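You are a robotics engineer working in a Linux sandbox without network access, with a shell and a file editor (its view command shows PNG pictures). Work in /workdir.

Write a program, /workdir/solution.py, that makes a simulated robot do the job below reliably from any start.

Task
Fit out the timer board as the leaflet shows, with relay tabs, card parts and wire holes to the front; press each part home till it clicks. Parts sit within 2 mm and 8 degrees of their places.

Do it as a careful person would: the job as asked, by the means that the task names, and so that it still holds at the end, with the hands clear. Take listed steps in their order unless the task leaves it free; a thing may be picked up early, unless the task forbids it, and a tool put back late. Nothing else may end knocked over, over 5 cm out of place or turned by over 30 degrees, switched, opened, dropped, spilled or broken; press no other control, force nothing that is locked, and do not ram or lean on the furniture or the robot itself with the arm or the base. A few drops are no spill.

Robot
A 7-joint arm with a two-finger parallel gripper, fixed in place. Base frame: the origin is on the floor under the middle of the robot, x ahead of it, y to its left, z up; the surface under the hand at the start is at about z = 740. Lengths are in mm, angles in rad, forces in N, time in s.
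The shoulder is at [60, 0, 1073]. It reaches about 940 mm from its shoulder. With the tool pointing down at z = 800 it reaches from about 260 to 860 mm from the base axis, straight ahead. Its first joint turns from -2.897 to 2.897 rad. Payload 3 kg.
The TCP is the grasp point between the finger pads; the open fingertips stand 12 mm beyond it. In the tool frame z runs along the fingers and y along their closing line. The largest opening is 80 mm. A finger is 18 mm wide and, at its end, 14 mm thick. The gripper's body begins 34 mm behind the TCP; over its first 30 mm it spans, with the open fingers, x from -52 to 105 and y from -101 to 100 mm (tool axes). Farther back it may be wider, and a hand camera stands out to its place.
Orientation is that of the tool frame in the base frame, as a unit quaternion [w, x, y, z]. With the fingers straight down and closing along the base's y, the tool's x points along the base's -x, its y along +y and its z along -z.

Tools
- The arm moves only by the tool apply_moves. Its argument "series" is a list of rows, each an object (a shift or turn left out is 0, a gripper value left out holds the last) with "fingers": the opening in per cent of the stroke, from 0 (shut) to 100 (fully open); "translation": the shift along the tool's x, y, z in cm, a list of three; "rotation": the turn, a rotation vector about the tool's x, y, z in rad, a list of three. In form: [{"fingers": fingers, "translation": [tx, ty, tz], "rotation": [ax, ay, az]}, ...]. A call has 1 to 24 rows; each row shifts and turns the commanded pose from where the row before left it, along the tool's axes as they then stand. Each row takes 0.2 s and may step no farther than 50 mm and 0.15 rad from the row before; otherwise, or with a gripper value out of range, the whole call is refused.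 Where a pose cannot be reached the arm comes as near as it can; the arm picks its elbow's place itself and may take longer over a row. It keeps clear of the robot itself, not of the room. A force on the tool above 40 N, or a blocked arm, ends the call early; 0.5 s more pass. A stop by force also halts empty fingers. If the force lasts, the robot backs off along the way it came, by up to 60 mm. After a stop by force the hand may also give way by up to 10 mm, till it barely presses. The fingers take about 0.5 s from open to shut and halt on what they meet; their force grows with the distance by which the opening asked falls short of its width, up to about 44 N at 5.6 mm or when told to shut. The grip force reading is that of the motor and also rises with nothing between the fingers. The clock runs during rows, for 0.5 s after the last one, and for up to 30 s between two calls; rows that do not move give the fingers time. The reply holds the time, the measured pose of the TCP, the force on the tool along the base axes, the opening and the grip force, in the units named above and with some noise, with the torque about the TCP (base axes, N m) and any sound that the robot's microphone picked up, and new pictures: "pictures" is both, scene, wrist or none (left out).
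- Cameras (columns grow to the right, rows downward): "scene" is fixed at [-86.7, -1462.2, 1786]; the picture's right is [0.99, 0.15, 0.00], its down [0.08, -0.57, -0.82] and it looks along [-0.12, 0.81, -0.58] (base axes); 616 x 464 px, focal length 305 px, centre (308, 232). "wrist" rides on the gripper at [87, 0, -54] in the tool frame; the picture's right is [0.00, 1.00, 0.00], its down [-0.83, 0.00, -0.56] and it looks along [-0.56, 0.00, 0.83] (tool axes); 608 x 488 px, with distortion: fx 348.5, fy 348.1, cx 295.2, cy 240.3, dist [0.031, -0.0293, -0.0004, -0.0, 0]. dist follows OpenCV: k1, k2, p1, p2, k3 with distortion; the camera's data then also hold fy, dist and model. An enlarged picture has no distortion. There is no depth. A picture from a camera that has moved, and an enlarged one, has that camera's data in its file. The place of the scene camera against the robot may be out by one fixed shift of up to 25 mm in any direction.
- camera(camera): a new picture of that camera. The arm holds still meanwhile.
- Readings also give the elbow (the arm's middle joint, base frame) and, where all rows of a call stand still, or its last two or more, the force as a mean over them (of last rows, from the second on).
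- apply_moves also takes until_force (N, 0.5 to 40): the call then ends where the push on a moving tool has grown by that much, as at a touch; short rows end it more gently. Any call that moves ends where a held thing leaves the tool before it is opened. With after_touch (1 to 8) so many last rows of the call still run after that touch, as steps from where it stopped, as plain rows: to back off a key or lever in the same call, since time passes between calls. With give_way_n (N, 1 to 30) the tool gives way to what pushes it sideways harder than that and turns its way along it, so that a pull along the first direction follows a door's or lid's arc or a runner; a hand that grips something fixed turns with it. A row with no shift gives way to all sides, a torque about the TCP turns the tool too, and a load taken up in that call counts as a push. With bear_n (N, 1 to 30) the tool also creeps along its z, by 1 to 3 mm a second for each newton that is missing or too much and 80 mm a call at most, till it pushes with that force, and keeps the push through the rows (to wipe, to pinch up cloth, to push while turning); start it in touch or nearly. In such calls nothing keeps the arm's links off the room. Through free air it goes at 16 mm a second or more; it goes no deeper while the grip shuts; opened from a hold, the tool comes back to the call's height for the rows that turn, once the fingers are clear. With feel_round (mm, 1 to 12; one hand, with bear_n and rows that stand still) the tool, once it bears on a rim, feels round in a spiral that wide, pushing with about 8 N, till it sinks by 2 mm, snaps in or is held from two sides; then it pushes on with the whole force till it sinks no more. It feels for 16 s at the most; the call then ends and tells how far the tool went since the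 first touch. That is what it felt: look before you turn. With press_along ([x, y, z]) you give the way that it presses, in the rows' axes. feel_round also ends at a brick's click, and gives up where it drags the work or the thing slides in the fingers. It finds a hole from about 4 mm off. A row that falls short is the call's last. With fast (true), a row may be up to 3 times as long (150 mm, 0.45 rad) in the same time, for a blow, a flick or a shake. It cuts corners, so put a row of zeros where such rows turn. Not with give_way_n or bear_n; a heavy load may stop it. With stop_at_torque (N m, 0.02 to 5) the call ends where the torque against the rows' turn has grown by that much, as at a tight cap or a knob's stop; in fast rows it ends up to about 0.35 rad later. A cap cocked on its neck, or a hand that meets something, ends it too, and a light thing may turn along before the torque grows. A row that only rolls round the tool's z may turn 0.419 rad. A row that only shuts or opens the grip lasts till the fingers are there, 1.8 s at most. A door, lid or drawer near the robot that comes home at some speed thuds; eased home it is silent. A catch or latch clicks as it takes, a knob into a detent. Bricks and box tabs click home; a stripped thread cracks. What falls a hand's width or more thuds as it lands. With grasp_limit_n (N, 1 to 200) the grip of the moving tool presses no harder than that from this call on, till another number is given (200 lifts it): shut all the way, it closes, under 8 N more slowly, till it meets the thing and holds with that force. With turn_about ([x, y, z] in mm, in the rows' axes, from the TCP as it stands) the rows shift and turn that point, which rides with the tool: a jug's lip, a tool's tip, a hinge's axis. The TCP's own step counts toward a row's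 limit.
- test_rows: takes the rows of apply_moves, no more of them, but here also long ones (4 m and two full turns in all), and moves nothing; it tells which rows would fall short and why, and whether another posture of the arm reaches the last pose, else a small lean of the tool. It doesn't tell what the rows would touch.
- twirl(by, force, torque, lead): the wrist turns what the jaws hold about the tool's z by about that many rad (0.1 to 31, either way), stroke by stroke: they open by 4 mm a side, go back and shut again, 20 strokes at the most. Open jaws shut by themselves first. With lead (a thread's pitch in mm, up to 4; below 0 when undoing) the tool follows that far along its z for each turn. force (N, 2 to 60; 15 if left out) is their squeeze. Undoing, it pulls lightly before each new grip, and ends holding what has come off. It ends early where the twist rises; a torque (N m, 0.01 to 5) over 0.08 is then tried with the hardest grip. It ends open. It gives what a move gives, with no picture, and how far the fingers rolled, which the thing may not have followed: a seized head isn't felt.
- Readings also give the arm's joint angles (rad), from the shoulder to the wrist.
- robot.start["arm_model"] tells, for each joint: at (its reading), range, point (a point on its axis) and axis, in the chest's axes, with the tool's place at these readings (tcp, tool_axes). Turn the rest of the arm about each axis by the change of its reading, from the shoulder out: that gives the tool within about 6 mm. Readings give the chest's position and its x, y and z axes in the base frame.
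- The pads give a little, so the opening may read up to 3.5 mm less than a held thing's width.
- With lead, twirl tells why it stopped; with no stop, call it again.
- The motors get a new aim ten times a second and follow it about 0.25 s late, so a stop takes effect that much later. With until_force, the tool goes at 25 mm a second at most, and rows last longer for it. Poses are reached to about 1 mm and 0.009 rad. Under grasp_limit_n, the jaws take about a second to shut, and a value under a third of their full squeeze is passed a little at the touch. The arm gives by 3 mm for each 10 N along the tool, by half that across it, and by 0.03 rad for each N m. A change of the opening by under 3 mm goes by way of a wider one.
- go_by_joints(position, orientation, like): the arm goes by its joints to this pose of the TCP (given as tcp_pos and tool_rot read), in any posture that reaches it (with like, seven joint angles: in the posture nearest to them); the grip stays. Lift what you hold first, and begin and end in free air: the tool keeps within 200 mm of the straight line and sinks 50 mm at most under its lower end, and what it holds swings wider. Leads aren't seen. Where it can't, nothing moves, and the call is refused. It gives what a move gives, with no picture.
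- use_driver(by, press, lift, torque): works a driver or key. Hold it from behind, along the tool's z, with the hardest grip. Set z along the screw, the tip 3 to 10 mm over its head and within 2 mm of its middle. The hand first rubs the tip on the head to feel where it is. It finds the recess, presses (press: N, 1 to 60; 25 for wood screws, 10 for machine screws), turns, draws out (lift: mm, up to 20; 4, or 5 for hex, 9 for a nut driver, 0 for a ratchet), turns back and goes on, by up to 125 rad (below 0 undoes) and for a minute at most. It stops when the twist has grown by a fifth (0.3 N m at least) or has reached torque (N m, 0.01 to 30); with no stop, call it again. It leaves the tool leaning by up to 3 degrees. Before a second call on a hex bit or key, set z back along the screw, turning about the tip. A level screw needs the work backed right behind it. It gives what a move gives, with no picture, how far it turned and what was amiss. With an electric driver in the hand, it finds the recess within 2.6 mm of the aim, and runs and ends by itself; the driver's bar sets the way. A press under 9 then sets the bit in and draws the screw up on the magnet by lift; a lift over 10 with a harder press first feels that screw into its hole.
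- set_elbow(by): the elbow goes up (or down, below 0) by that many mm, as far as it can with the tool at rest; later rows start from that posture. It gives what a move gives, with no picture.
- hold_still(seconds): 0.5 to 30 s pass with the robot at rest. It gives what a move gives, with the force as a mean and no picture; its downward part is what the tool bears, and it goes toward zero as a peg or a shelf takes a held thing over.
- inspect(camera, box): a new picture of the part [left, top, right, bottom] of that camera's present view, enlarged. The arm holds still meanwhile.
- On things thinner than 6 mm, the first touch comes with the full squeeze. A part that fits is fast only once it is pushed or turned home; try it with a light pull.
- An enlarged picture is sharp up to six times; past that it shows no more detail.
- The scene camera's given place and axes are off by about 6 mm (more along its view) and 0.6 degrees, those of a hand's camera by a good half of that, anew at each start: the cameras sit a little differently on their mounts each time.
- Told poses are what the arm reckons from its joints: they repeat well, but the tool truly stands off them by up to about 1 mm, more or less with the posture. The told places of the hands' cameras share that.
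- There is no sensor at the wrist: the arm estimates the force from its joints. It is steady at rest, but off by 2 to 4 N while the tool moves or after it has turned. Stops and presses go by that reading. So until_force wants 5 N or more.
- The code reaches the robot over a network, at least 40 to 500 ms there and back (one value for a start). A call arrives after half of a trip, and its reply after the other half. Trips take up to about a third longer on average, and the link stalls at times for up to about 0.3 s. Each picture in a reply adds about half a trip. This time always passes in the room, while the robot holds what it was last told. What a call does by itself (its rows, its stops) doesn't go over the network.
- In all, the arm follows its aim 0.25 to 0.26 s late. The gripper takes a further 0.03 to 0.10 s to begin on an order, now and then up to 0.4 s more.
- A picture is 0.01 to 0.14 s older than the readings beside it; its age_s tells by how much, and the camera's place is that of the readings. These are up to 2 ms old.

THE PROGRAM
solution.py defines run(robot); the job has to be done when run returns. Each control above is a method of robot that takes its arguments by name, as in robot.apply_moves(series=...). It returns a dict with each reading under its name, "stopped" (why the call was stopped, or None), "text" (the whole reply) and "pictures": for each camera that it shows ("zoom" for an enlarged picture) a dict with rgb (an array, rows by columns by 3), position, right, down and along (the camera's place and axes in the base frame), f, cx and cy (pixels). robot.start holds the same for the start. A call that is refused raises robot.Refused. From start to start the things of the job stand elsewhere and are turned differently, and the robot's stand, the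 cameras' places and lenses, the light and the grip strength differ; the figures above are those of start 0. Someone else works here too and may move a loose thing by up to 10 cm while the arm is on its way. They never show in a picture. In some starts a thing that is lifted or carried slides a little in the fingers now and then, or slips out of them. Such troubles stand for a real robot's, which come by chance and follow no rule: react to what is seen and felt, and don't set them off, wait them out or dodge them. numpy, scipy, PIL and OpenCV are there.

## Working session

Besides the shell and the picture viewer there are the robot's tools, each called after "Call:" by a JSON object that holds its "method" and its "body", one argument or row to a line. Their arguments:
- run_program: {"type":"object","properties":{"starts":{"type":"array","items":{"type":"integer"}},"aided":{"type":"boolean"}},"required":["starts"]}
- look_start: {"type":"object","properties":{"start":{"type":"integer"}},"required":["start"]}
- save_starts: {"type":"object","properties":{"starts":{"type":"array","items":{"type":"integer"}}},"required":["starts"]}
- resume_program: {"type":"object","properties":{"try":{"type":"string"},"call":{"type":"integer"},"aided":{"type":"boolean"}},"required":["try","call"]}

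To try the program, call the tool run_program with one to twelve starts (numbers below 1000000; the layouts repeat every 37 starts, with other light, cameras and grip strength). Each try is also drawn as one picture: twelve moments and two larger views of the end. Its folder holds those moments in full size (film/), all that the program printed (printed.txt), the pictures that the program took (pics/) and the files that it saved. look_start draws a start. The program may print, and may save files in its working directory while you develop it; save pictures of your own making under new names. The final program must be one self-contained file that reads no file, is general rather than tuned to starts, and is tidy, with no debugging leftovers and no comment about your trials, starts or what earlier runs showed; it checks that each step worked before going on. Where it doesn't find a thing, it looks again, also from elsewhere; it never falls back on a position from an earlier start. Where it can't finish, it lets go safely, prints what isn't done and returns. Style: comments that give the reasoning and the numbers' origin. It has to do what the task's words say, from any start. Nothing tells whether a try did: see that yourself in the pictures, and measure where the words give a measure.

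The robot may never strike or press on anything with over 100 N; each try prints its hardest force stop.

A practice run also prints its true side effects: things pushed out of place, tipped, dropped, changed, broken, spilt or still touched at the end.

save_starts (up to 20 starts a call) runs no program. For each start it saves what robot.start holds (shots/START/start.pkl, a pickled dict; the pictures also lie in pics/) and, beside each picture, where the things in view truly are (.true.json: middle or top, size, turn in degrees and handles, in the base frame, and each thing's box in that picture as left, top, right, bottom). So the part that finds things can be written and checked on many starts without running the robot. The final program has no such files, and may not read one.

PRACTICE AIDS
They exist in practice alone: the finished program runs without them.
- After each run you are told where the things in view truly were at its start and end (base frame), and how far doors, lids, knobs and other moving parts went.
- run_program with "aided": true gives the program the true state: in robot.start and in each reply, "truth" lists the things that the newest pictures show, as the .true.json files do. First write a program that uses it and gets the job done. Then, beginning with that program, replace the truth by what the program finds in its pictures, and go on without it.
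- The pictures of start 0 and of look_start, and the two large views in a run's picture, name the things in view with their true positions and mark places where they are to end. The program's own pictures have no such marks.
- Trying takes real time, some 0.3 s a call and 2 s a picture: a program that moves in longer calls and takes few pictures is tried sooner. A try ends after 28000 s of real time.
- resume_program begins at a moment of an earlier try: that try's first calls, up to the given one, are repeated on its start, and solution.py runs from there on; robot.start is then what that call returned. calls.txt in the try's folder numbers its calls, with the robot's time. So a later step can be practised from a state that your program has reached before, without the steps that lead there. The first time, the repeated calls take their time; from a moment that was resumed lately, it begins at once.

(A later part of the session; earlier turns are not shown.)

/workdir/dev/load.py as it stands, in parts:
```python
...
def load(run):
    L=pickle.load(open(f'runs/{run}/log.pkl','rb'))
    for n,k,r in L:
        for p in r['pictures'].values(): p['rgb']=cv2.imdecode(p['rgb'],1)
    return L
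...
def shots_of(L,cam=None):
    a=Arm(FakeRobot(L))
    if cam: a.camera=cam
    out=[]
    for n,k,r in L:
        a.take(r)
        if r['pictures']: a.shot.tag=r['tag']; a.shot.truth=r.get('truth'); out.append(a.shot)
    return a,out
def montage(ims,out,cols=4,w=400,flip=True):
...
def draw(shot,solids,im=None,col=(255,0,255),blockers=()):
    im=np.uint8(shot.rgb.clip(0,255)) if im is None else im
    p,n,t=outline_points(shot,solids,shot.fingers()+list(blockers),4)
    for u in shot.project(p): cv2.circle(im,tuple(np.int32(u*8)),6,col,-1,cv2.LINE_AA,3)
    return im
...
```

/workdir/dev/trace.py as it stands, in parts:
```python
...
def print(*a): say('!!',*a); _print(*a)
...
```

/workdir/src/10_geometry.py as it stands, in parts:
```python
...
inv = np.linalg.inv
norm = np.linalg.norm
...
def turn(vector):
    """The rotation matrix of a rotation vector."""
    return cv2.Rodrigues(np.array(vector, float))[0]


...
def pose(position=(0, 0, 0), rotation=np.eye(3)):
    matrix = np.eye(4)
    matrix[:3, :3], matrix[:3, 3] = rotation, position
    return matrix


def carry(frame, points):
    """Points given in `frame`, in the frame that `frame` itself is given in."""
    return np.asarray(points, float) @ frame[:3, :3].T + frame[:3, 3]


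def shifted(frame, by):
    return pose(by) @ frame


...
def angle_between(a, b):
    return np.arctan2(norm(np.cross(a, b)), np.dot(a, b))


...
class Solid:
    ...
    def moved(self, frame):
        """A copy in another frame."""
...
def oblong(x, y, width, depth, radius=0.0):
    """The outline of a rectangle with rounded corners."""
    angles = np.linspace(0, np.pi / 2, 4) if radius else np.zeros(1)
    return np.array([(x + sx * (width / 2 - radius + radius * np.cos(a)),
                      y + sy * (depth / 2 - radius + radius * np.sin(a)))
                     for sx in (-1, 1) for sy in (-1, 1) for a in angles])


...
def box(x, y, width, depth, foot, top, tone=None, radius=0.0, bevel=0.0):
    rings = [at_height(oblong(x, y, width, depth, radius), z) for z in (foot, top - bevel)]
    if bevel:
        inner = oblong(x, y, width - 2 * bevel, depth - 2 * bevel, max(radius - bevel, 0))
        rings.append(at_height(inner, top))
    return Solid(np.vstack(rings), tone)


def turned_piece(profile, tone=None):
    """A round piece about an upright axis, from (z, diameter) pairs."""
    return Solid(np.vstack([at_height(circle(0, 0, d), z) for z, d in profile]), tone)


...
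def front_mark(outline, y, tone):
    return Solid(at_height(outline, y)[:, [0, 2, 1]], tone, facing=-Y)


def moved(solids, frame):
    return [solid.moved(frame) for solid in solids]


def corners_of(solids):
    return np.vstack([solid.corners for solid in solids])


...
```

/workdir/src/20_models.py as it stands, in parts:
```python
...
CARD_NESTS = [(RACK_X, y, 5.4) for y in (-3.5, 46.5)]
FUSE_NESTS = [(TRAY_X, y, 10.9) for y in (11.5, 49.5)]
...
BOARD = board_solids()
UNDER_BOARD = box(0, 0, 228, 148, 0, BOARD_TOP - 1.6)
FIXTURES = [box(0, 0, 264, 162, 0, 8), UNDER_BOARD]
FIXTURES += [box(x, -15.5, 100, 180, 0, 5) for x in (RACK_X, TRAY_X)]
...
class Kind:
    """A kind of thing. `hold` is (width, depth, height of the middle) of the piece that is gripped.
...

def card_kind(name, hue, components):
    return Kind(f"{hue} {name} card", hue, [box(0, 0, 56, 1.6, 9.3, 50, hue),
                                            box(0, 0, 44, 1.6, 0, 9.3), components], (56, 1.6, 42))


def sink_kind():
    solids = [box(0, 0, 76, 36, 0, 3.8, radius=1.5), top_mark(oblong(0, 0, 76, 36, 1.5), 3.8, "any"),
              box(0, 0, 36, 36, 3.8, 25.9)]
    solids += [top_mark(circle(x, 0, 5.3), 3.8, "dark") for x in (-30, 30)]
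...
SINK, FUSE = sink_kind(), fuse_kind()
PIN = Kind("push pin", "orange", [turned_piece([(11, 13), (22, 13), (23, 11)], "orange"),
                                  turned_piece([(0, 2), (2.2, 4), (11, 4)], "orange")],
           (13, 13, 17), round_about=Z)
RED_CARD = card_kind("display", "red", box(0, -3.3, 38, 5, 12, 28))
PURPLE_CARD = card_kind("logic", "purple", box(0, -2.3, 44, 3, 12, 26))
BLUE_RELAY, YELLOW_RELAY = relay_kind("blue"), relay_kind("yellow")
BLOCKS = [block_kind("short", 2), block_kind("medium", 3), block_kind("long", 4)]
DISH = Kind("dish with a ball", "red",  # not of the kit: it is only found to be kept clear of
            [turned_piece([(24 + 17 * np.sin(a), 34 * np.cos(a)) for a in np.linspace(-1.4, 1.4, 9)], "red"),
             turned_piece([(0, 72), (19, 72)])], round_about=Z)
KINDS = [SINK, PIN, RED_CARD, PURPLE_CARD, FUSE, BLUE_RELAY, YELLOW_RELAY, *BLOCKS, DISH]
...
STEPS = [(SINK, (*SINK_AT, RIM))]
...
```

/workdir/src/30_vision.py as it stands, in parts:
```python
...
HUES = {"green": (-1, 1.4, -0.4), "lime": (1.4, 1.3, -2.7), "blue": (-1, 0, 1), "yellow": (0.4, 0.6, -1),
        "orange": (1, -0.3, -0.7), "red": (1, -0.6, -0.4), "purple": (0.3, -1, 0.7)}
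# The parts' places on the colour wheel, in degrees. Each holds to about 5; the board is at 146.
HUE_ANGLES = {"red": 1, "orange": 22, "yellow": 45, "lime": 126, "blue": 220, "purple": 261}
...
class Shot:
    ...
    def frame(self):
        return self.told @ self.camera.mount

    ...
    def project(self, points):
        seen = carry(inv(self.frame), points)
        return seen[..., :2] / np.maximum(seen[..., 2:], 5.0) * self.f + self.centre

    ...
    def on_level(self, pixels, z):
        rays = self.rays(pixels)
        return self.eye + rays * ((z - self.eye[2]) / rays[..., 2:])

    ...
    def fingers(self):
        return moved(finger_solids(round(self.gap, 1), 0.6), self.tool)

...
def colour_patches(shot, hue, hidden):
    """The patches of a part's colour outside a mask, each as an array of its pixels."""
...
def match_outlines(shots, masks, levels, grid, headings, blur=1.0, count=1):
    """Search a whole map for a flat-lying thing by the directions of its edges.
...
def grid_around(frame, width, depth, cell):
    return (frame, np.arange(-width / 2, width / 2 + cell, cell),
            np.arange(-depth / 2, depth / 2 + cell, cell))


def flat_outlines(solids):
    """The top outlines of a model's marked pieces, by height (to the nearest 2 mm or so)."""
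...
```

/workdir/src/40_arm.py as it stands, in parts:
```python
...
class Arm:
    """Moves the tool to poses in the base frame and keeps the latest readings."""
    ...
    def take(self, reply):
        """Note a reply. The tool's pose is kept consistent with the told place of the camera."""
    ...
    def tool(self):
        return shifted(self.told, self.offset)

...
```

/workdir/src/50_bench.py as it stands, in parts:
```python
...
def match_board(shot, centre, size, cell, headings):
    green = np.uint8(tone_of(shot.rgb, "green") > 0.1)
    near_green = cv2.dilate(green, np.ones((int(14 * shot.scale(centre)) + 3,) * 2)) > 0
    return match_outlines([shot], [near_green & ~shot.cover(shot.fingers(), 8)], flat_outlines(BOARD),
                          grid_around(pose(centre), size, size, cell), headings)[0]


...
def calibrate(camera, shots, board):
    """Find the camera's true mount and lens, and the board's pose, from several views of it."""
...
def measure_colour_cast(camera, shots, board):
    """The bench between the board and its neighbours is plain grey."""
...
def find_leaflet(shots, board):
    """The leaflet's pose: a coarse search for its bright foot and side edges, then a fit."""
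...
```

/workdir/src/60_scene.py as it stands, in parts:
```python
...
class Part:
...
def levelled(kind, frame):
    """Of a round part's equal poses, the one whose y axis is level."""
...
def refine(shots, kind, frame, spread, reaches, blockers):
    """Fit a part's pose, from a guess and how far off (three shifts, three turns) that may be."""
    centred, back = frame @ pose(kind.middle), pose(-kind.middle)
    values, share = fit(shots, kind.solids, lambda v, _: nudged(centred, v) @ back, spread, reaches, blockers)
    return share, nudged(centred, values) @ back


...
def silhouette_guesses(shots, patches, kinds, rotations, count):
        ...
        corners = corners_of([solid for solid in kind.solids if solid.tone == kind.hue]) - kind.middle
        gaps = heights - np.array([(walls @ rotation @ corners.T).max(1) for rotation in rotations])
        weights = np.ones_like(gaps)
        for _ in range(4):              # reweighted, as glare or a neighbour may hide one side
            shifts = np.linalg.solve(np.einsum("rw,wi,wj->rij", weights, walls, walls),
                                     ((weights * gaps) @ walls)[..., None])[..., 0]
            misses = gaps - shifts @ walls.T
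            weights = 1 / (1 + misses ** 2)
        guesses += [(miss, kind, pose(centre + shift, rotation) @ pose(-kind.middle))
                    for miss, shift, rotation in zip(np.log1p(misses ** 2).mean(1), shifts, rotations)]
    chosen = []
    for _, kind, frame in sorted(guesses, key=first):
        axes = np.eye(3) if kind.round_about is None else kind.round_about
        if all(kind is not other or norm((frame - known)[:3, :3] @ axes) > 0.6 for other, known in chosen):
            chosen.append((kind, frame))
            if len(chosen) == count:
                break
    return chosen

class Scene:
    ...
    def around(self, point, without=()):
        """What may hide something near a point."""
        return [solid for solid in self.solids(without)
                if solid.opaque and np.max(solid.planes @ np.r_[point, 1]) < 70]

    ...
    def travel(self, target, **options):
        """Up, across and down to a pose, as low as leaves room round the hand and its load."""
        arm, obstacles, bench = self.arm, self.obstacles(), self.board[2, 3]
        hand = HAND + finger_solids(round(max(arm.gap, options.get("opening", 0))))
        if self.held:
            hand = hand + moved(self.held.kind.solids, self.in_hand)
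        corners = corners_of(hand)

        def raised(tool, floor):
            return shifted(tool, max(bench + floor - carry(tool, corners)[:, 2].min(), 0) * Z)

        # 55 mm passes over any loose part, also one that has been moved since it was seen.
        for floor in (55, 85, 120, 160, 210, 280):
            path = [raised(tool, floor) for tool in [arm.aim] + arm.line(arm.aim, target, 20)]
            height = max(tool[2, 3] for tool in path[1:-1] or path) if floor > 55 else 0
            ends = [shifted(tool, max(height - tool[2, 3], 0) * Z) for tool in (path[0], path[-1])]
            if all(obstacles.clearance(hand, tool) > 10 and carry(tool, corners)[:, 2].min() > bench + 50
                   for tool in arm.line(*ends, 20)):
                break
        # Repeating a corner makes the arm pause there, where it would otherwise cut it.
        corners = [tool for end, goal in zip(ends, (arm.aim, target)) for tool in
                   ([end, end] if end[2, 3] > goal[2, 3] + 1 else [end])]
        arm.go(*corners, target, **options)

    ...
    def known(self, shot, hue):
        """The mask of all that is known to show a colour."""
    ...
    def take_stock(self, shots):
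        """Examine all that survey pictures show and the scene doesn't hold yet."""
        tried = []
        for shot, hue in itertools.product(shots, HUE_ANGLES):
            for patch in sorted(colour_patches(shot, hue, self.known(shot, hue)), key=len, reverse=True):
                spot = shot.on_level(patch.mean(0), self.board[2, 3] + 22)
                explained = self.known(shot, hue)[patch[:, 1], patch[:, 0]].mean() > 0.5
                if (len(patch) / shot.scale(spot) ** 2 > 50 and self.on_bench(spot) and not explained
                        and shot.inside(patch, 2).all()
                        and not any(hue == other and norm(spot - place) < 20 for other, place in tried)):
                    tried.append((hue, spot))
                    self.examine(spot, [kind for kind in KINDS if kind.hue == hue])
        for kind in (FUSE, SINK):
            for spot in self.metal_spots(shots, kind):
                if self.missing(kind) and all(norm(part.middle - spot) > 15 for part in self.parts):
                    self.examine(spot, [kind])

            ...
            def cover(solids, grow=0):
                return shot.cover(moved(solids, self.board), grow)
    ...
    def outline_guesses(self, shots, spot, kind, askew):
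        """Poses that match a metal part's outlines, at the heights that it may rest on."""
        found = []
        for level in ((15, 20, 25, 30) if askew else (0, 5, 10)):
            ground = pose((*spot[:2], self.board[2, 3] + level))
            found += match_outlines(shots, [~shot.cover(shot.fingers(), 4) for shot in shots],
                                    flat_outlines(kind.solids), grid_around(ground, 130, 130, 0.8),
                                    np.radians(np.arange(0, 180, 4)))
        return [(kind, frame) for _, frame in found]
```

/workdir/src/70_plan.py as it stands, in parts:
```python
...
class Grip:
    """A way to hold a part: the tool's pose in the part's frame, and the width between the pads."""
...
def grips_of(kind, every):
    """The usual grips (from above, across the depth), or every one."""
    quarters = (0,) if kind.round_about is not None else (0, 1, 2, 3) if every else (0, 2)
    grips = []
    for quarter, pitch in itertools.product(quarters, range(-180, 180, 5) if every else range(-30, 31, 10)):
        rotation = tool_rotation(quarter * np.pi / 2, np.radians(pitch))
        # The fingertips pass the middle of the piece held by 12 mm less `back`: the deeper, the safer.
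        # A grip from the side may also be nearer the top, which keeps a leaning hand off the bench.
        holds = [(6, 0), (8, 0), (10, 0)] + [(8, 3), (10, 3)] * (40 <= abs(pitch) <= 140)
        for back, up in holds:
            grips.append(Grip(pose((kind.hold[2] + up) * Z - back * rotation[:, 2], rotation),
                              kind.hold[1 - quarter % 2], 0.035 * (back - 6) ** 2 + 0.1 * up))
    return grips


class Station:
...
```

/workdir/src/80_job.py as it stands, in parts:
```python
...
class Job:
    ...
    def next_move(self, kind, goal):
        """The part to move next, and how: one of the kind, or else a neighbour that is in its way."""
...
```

```bash
cd /workdir; head -32 runs/010_start0/trace.txt | cut -c1-200; head -30 runs/010_start18/trace.txt | cut -c1-200; tail -1 runs/010_start0/trace.txt
```

```text
[13] examine red [np.float64(0.86)] red display card [-235.1   -2.9    5.2] yaw -0 tilt 4
[17] examine orange [np.float64(0.92)] push pin [-317.9  -45.7    0.2] yaw 177 tilt 1
[21] examine orange [np.float64(0.79)] push pin [-94.   82.5   0.2] yaw -23 tilt 1
[26] examine yellow [np.float64(0.65)] yellow relay [   4.1 -167.5    0.1] yaw 72 tilt 0
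[30] examine blue [np.float64(0.69)] blue relay [ -99.6 -120.7   -0.2] yaw -34 tilt 0
[34] examine blue [np.float64(0.82)] blue relay [-192.  -122.2    0.7] yaw -34 tilt 0
[42] examine purple [np.float64(0.57), np.float64(0.61), np.float64(0.65)] purple logic card [-235.5   47.1    4.9] yaw 0 tilt 3
[46] examine lime [np.float64(0.76)] long terminal block [333.3  51.6   0.2] yaw 145 tilt 0
[50] examine lime [np.float64(0.77)] medium terminal block [ 216.5 -155.9    0.3] yaw -22 tilt 1
[54] examine lime [np.float64(0.66)] short terminal block [ 169.1 -164.6   -0.3] yaw -175 tilt 1
[63] examine lime [] NOTHING at [-87.7  -2.   22. ]
[72] examine red [np.float64(0.19), np.float64(0.01), np.float64(0.3)] NOTHING at [356.6 -77.6  22. ]
[76] examine fuse [np.float64(0.99)] fuse [231.8  49.8  11.2] yaw -180 tilt 0
[80] examine fuse [np.float64(0.2)] NOTHING at [324.4 -53.4  15. ]
[84] examine fuse [np.float64(0.22)] NOTHING at [  61.6 -144.8   15. ]
[88] examine fuse [np.float64(0.19)] NOTHING at [356.7 -42.2  15. ]
[92] examine fuse [np.float64(0.07)] NOTHING at [372.9 -78.2  15. ]
[96] examine heat sink [np.float64(0.9)] heat sink [  74.5 -145.8   -1.1] yaw 119 tilt 0
[96] bearings [606.7 -49.5 740.7] leaflet [ 79.9 128.9   0. ] yaw 3 tilt 0 parts 12 missing ['fuse'] cpu 42
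[96] MOVE heat sink cost 0.0 final w 36 [ 0.  0. 20.] pick h 119 lean 0 put h 0 lean 0 cpu 0
[105]   picked share 0.67 [0.6 0.1 0.6] gap 35.3 q [ 0.5  0.4 -0.6  2.6  0.8  0.3 -1.4]
[107]   in hand [np.float64(0.71), np.float64(0.71), np.float64(0.71), np.float64(0.62)] [ 0.2  0.2 -0.1] [-0. -0.  0.]
[115]   HOME board 0.82 [-0.1  0.1 -0.5] F [0.3, 0.8, 0.4] 
[115] MOVE push pin cost 0.7 final w 13 [ 0.  0. 27.] pick h 72 lean 1 put h 0 lean 0 cpu 3
[123]   picked share 0.85 [-0.6  0.3 -0.2] gap 11.5 q [ 1.2  0.7 -0.7  2.1  0.8  0.6  0.3]
[125]   in hand [np.float64(0.69), np.float64(0.69), np.float64(0.52), np.float64(0.57)] [-0.3  0.2 -0. ] [ 0.1 -0.9  0. ]
[134]   HOME board 0.79 [-0.1 -0.1 -0.4] F [-0.7, 0.4, 1.4] snap
[134] !! push pin: no way to take it was found
[141] examine orange [np.float64(0.88)] push pin [-94.5  81.7   0.2] yaw 110 tilt 1
[141] examine orange [] NOTHING at [74.1 45.7 22. ]
[150] examine lime [0] NOTHING at [-9.5 -1.4 22. ]
[159] examine red [np.float64(0.05), np.float64(0.29), np.float64(0.11)] NOTHING at [356.5 -77.9  22. ]
[13] examine red [np.float64(0.85)] red display card [-235.1   -3.2    5.2] yaw -0 tilt 4
[17] examine orange [np.float64(0.96)] push pin [-184.   -29.7   11.5] yaw 1 tilt 90
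[21] examine orange [np.float64(0.97)] push pin [-245.1  -40.8    5.3] yaw -165 tilt 1
[30] examine lime [np.float64(0.13), np.float64(0.04), np.float64(0.03)] NOTHING at [-9.1 -0.2 22. ]
[34] examine blue [np.float64(0.93)] blue relay [ -37.6 -137.6    0. ] yaw -30 tilt 0
[38] examine blue [np.float64(0.93)] blue relay [-115.1 -163.8    0.4] yaw -22 tilt 0
[49] examine purple [np.float64(0.47), np.float64(0.52), np.float64(0.49)] purple logic card [-234.6   47.5    5.1] yaw -0 tilt 4
[53] examine yellow [np.float64(0.82)] yellow relay [  31.5 -164.8    0.1] yaw -154 tilt 0
[57] examine lime [np.float64(0.8)] long terminal block [167.1 -59.3   0.3] yaw -44 tilt 1
[61] examine lime [np.float64(0.81)] medium terminal block [ 208.3 -150.7    0.5] yaw -130 tilt 1
[70] examine red [np.float64(0.45), np.float64(0.24), np.float64(0.25)] NOTHING at [348.  -76.8  22. ]
[74] examine lime [np.float64(0.79)] short terminal block [328.8  -3.9   0.3] yaw 96 tilt 1
[78] examine fuse [np.float64(0.97)] fuse [232.2  11.8  11.4] yaw 180 tilt 0
[82] examine fuse [np.float64(0.99)] fuse [231.9  50.   11.1] yaw 180 tilt 0
[86] examine heat sink [np.float64(0.92)] heat sink [ 127.7 -148.1    0.3] yaw 79 tilt 0
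[86] bearings [606.7 323.3 740.4] leaflet [-59.  131.7   0. ] yaw -3 tilt 0 parts 13 missing [] cpu 36
[86] MOVE heat sink cost 0.0 final w 36 [ 0.  0. 20.] pick h 79 lean 0 put h 0 lean 0 cpu 0
[95]   picked share 0.68 [-0.  -0.  -0.1] gap 35.8 q [ 0.4  0.5 -0.1  2.2  0.2  0.4 -0.5]
[97]   in hand [np.float64(0.8), np.float64(0.8), np.float64(0.8), np.float64(0.8)] [ 0.4  0.2 -0.1] [0.1 0.2 0.1]
[106]   HOME board 0.86 [-0.2  0.5  0.3] F [-1.4, 0.2, 1.2] 
[106] MOVE push pin cost 0.8 final w 13 [ 0.  0. 27.] pick h 75 lean 1 put h 0 lean 0 cpu 2
[119]   picked share 0.93 [-0.3 -0.5  0. ] gap 12.2 q [ 1.   0.6 -0.1  2.1  0.1  0.5  0.4]
[121]   in hand [np.float64(0.77), np.float64(0.77), np.float64(0.63), np.float64(0.6)] [0.7 0.2 0.3] [ 0.  -0.7 -0. ]
[130]   HOME board 0.79 [0.1 0.4 0.3] F [-0.7, -0.4, 2.2] snap
[130] !! push pin: no way to take it was found
[137] examine orange [np.float64(0.97)] push pin [-184.   -29.8   11.6] yaw 1 tilt 89
[146] examine lime [np.float64(0.05)] NOTHING at [-9.4  1.6 22. ]
[157] examine red [np.float64(0.28), np.float64(0.12), np.float64(0.14)] NOTHING at [348.1 -76.5  22. ]
[157] !! push pin: no way to take it was found
[165] examine orange [np.float64(0.96)] push pin [-183.5  -30.1   11.9] yaw -179 tilt 90
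[427] cpu 171
```

```bash
cd /workdir; ls -l --time-style=full-iso runs/010_start0/{solution.py,film.png,log.pkl} runs/010_start18/{solution.py,film.png,log.pkl} runs/008_start0/{solution.py,film.png,log.pkl} solution.py | cut -c30-; ls -l --time-style=full-iso runs/010_start0/pics | sed -n '2p;$p'; ls runs/010_start0/pics/*.png | wc -l; du -sh runs; df -h . | tail -1
cat > tmp/v.py <<'E'
exec(open('dev/load.py').read())
L=load('010_start0'); a,S=shots_of(L)
ims=[(x.raw,str(x.tag)) for x in S if x.tag and ('purple' in x.tag or 'red' in x.tag or 'short' in x.tag or x.tag=='survey')][:24]
montage(ims,'tmp/a.jpg',6,260)
E
./py tmp/v.py
```

```text
9688 1970-01-01 00:00:00.000000000 +0000 runs/008_start0/film.png
6683 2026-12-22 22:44:44.467962759 +0000 runs/008_start0/log.pkl
5367 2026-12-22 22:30:00.239853432 +0000 runs/008_start0/solution.py
1210 1970-01-01 00:00:00.000000000 +0000 runs/010_start0/film.png
6505 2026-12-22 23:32:18.227834600 +0000 runs/010_start0/log.pkl
5915 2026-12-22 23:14:49.763231039 +0000 runs/010_start0/solution.py
7743 1970-01-01 00:00:00.000000000 +0000 runs/010_start18/film.png
1970 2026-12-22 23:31:19.967837216 +0000 runs/010_start18/log.pkl
5915 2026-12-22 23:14:51.708746547 +0000 runs/010_start18/solution.py
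5915 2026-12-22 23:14:19.566469997 +0000 solution.py
-rw-r--r-- 1 agent agent    196 1970-01-01 00:00:00.000000000 +0000 000_scene.json
-rw-r--r-- 1 agent agent 369813 1970-01-01 00:00:00.000000000 +0000 479_wrist.png
213
439M	runs
/dev/vda        252G  1.9G   80G   3% /
```

View /workdir/tmp/a.jpg

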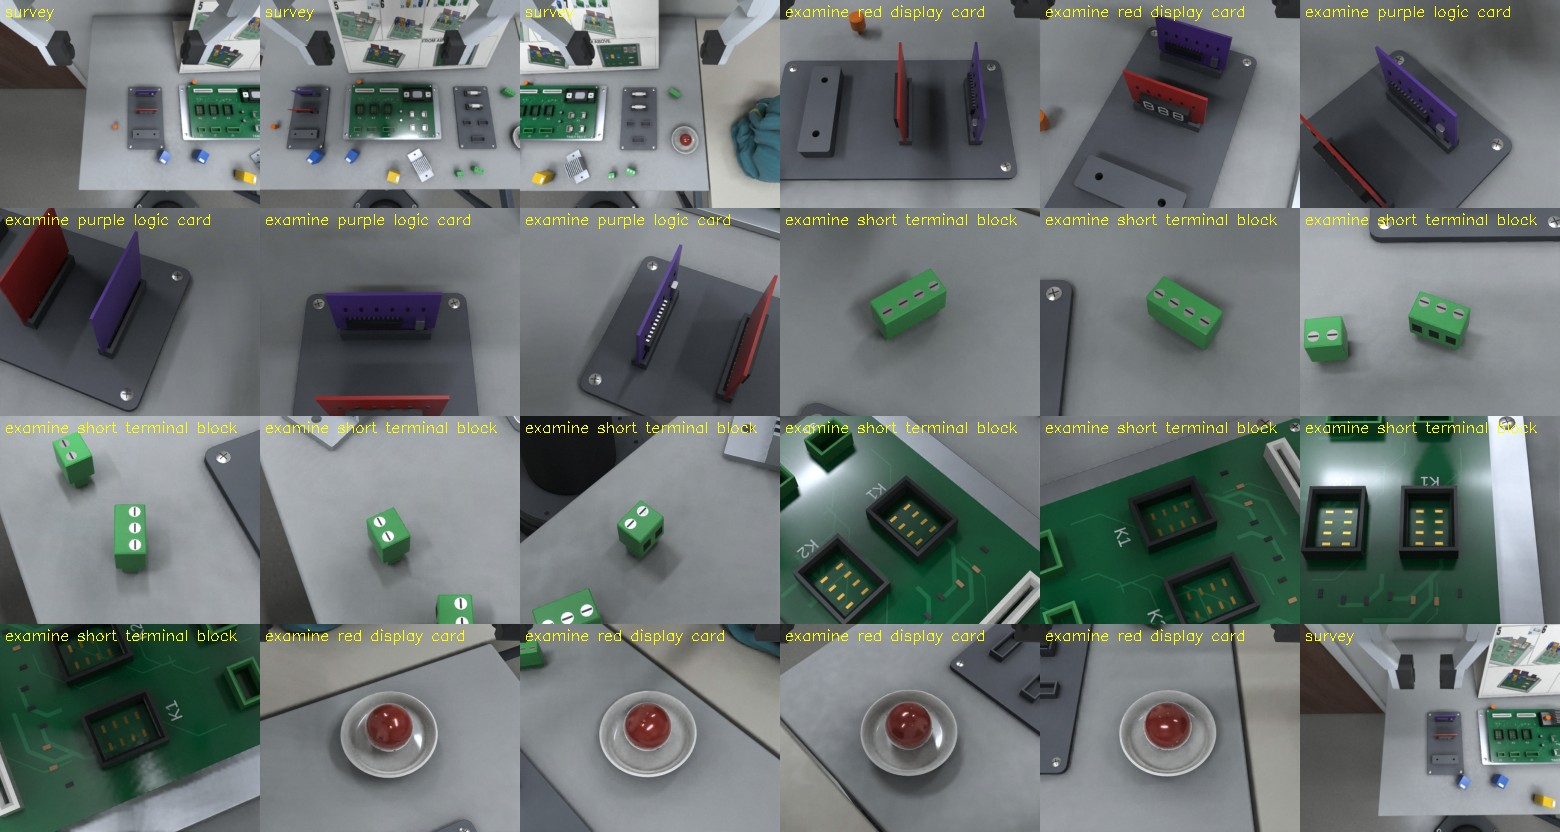

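```bash
cd /workdir; cat >> dev/load.py <<'E'
def scene_of(run):
    """scene (no parts) and shots of a traced run"""
    L=load(run); a,S=shots_of(L); f=f'runs/{run}/cal.pkl'
    sv=[x for x in S if x.tag=='survey'][:3]
    if os.path.exists(f): a.camera.__dict__,board,lf=pickle.load(open(f,'rb'))
    else:
        sh=sv[1]; c=sh.on_level(sh.centre,740); az=np.arctan2(c[1],c[0])-np.pi/2
        _,board=match_board(sh,c,500,2.5,az+np.radians(np.arange(-45,46,3)))
        measure_colour_cast(a.camera,sv,board)
        board=calibrate(a.camera,sv+[x for x in S if x.tag=='cal'],board); lf=find_leaflet(sv,board); pickle.dump((a.camera.__dict__,board,lf),open(f,'wb'))
    sc=Scene.__new__(Scene); sc.arm=a; sc.parts=[]; sc.held=None; sc.board=board; sc.leaflet=lf
    return sc,S,L
E
cat > tmp/v.py <<'E'
exec(open('dev/load.py').read())
ims=[]
for run in ('010_start0','010_start18'):
    sc,S,L=scene_of(run)
    for k,y in ((RED_CARD,-3.1),(PURPLE_CARD,47.2)):
        F=sc.board@pose((-235.2,y,5.2),turn(0.065*X))
        sh=[x for x in S if x.tag and 'examine' in x.tag and norm(x.project(carry(F,k.middle))-x.size/2)<150 and ('red' in x.tag or 'purp' in x.tag)][:4]
        s,F=refine(sh,k,F,[1,1,1,.05,.05,.05],(1,.6,.4,.4),sc.around(F[:3,3]))
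        # front view rectified
        for x in sh:
            if (x.eye-F[:3,3])@F[:3,1]<-60:
                g=np.stack(np.broadcast_arrays(np.arange(-32,32,.125)[None],-0.8,np.arange(52,0.6,-.125)[:,None]),-1); p=np.float32(x.project(carry(F,g)))
                ims.append((cv2.remap(x.rgb,p[...,0],p[...,1],cv2.INTER_LINEAR)*2,str(carry(inv(F),x.eye).round())))
        if run=='010_start0': ims+=[draw(x,moved(k.solids,F),np.uint8((x.rgb*1.8).clip(0,255)),(0,255,0),sc.around(F[:3,3]))[::-1,::-1] for x in sh[:2]]
montage(ims[:9],'tmp/a.jpg',3,512,flip=False)
E
./py tmp/v.py
```

```text
(no output)
```

View /workdir/tmp/a.jpg

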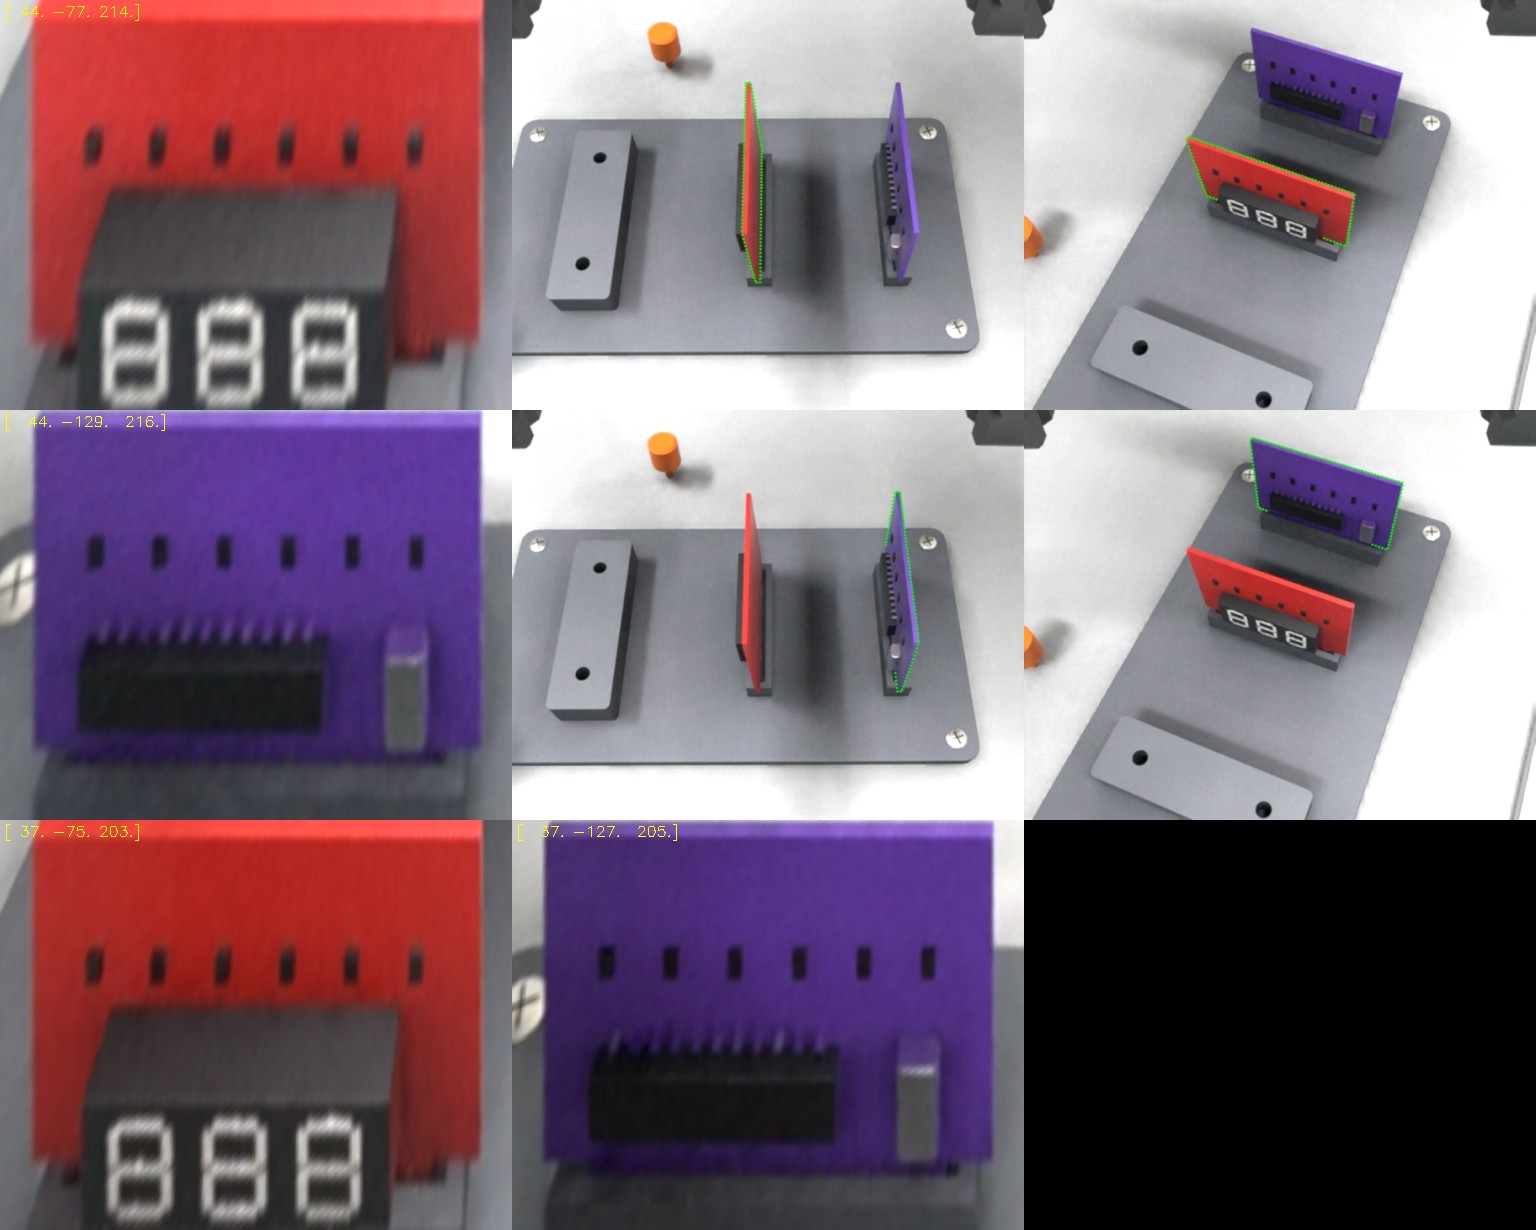

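```bash
cd /workdir; python3 - <<'E'
def sub(p,*pairs):
    p='/workdir/src/'+p; s=open(p).read()
    for a,b in pairs:
        assert a in s,a
        s=s.replace(a,b)
    open(p,'w').write(s)
sub('20_models.py',('''def card_kind(name, hue, components):
    return Kind(f"{hue} {name} card", hue, [box(0, 0, 56, 1.6, 9.3, 50, hue),
                                            box(0, 0, 44, 1.6, 0, 9.3), components], (56, 1.6, 42))
''','''def card_kind(name, hue, components):
    """`components` holds the (x, width, thickness, foot, top) of the larger ones on its front."""
    solids = [box(0, 0, 56, 1.6, 9.3, 50, hue), box(0, 0, 44, 1.6, 0, 9.3)]
    solids += [box(x, -0.8 - thick / 2, width, thick, foot, top, "not " + hue)
               for x, width, thick, foot, top in components]
    solids += [front_mark(oblong(x, 34.2, 2, 4), -0.85, "not " + hue) for x in range(-20, 21, 8)]
    return Kind(f"{hue} {name} card", hue, solids, (56, 1.6, 42))
'''),('box(0, -3.3, 38, 5, 12, 28))','[(0, 36, 5.2, 12.5, 28.4)])'),('box(0, -2.3, 44, 3, 12, 26))','[(-6, 30, 2.2, 15, 22.6), (19.2, 5, 2.4, 13, 25)])'),
('box(0, 0, 264, 162, 0, 8)','box(0, 0, 264, 160, 0, 8)'))
sub('30_vision.py',('"purple": (0.3, -1, 0.7)','"purple": (0.45, -1.5, 1.05)'))
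sub('60_scene.py',
('''        guesses += [(miss, kind, pose(centre + shift, rotation) @ pose(-kind.middle))
                    for miss, shift, rotation in zip(np.log1p(misses ** 2).mean(1), shifts, rotations)]
''','''        scores = np.log1p(misses ** 2).mean(1) - 0.02 * rotations[:, 2, 2]      # upright wins a tie
        guesses += [(score, kind, pose(centre + shift, rotation) @ pose(-kind.middle))
                    for score, shift, rotation in zip(scores, shifts, rotations)]
'''),
('''        for shot, hue in itertools.product(shots, HUE_ANGLES):
            for patch in sorted(colour_patches(shot, hue, self.known(shot, hue)), key=len, reverse=True):
''','''        for shot, hue in itertools.product(shots, HUE_ANGLES):
            contacts = shot.cover(moved(BOARD[3:6], self.board))    # gold on green blurs to lime and yellow
            hidden = self.known(shot, hue) | contacts & (hue in ("lime", "yellow"))
            for patch in sorted(colour_patches(shot, hue, hidden), key=len, reverse=True):
'''),
('''        found = []
        for level in ((15, 20, 25, 30) if askew else (0, 5, 10)):
            ground = pose((*spot[:2], self.board[2, 3] + level))
            found += match_outlines(shots, [~shot.cover(shot.fingers(), 4) for shot in shots],
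                                    flat_outlines(kind.solids), grid_around(ground, 130, 130, 0.8),
                                    np.radians(np.arange(0, 180, 4)))
''','''        found, others = [], [solid for part in self.parts for solid in part.solids]
        masks = [~shot.cover(shot.fingers() + others, 4)
                 & shot.cover([turned_piece([(-10, kind.size + 25), (10, kind.size + 25)]).moved(pose(spot))])
                 for shot in shots]
        for level in ((15, 20, 25, 30) if askew else (0, 5, 10)):
            grid = grid_around(pose((*spot[:2], self.board[2, 3] + level)), kind.size + 40, kind.size + 40, 0.8)
            found += match_outlines(shots, masks, flat_outlines(kind.solids), grid, np.radians(np.arange(0, 180, 4)))
'''),
('''        corners = corners_of(hand)
''','''        corners = corners_of(hand)
        if abs(arm.reply["joint angles"][2]) > 0.55:        # the elbow has sagged to one side
            arm.take(arm.robot.set_elbow(by=200))
'''))
sub('70_plan.py',
('''        holds = [(6, 0), (8, 0), (10, 0)] + [(8, 3), (10, 3)] * (40 <= abs(pitch) <= 140)
        for back, up in holds:
            grips.append(Grip(pose((kind.hold[2] + up) * Z - back * rotation[:, 2], rotation),
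                              kind.hold[1 - quarter % 2], 0.035 * (back - 6) ** 2 + 0.1 * up))
''','''        holds = [(6, 0), (8, 0), (10, 0)]
        if every and (abs(pitch) >= 35 or pitch % 10 == 0):
            holds += [(back, aside) for back in (7, 9, 10.5) for aside in (-5, -2.5, 2.5, 5)]
        for back, aside in holds:
            grips.append(Grip(pose(kind.hold[2] * Z + rotation @ (aside, 0, -back), rotation),
                              kind.hold[1 - quarter % 2], 0.035 * (back - 6) ** 2 + 0.03 * aside ** 2))
'''),('''        # A grip from the side may also be nearer the top, which keeps a leaning hand off the bench.
''','''        # Off the pads' middle, a grip gets past a neighbour, or keeps a leaning hand off the bench.
'''))
E
cat > dev/plantest.py <<'E'
exec(open('dev/load.py').read())
class R: pass
def truth_scene(s):
    r=R(); r.start=pickle.load(open(f'shots/{s}/start.pkl','rb')); a=Arm(r)
    t=json.load(open(f'shots/{s}/pics/000_scene.true.json'))['things']+json.load(open(f'shots/{s}/pics/000_wrist.true.json'))['things']
    T=list({(x['name'],tuple(x['centre'])):x for x in t}.values())
    c=[x for x in T if 'red disp' in x['name']][0]; board=pose((*c['centre'][:2],740),turn(Z*np.radians(c['yaw'])))@pose((235,6,0))
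    sc=Scene.__new__(Scene); sc.arm=a; sc.parts=[]; sc.held=None; sc.board=board; sc.leaflet=board@pose((0,125,0))
    for x in T:
        if x['name']=='leaflet': sc.leaflet=pose((*x['centre'][:2],740),turn(Z*np.radians(x['yaw'])))@pose((0,-94,0))
        k=[k for k in KINDS if k.name.split()[0] in x['name'] and k.name.split()[-1] in x['name'] or (k is DISH and 'ball' in x['name'])]
        if not k: continue
        k=k[0]; Rm=turn(Z*np.radians(x['yaw'])); tilt=x.get('tilt',0)
        if k is FUSE: F=board@pose(min(FUSE_NESTS,key=lambda n:norm(carry(board,n)-x['centre'])))
        elif 'card' in k.name: F=board@pose(CARD_NESTS[k is PURPLE_CARD],turn(.06*X))
        else:
            if k is not DISH and tilt>3: Rm=Rm@turn(np.radians(tilt)*(Y if k is BLOCKS[1] and s==7 or tilt<30 else X))
            F=pose(x['centre'],Rm)@pose(-k.middle); F[2,3]+=x['foot_top_z'][0]-carry(F,k.corners)[:,2].min() if k is not DISH else 740-F[2,3]
        sc.parts.append(Part(k,levelled(k,F)))
    return sc
def desc(sc,F): G=inv(sc.board)@F; return f"{G[:3,3].round()} tilt {np.degrees(angle_between(G[:3,2],Z)):.0f}"
def lean(F): return round(np.degrees(angle_between(F[:3,2],-Z)))
def simulate(sc,s,verbose=False):
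    job=Job.__new__(Job); job.scene=sc; job.arm=sc.arm; job.surveys=0; sc.survey=lambda a:[]; sc.take_stock=lambda s:None
    for kind,seat in STEPS:
        for n in range(5):
            t=time.time()
            if not any(p.kind is kind and not p.seated for p in sc.parts): break
            was=[desc(sc,p.frame) for p in sc.parts if p.kind is kind and not p.seated]
            try: part,m=job.next_move(kind,sc.board@pose(seat))
            except Trouble as e: print(s,kind.name,was,'FAIL',round(time.time()-t)); break
            if verbose or m.cost>2.5 or not m.final or time.time()-t>8: print(s,part.kind.name,desc(sc,part.frame),'->','home' if m.final else desc(sc,m.end),f'cost {m.cost:.1f} leans',lean(m.start@m.grip.tool),lean(m.end@m.grip.tool),m.grip.tool[:3,3].round(1),f'{time.time()-t:.0f}s',flush=True)
            part.frame=m.end
            if m.final: part.seated=True; break
            if kind is PIN and part.frame[2,2]>.9: part.frame=shifted(part.frame,-4*Z)
            part.frame=levelled(part.kind,part.frame)
if __name__=='__main__':
    for s in map(int,sys.argv[1:]): simulate(truth_scene(s),s)
E
./py dev/plantest.py 0 18 35
```

```text
18 push pin [-207.  -29.    9.] tilt 90 -> [-348. -155.    6.] tilt 90 cost 14.8 leans 10 10 [-10.8   0.   16.4] 19s
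18 push pin [-348. -155.    6.] tilt 90 -> [-257.  -72.   11.] tilt 0 cost 9.4 leans 50 40 [-8.7  0.  23.4] 17s
35 push pin ['[-221.  -23.   28.] tilt 180'] FAIL 139
35 fuse [232.  50.  11.] tilt 0 -> home cost 2.5 leans 15 0 [ 0.   0.  13.2] 0s
35 short terminal block [287.  66.   6.] tilt 90 -> [-348. -155.    6.] tilt 90 cost 9.8 leans 0 0 [ 0.  9. 18.] 37s
35 short terminal block [-348. -155.    6.] tilt 90 -> [-360. -155.   -0.] tilt 0 cost 6.8 leans 45 45 [ 0.  11.  19.4] 21s
35 medium terminal block [290. 104.  -0.] tilt 0 -> [-360. -155.   -0.] tilt 0 cost 4.6 leans 25 25 [-0.  -3.4 22.8] 19s
```

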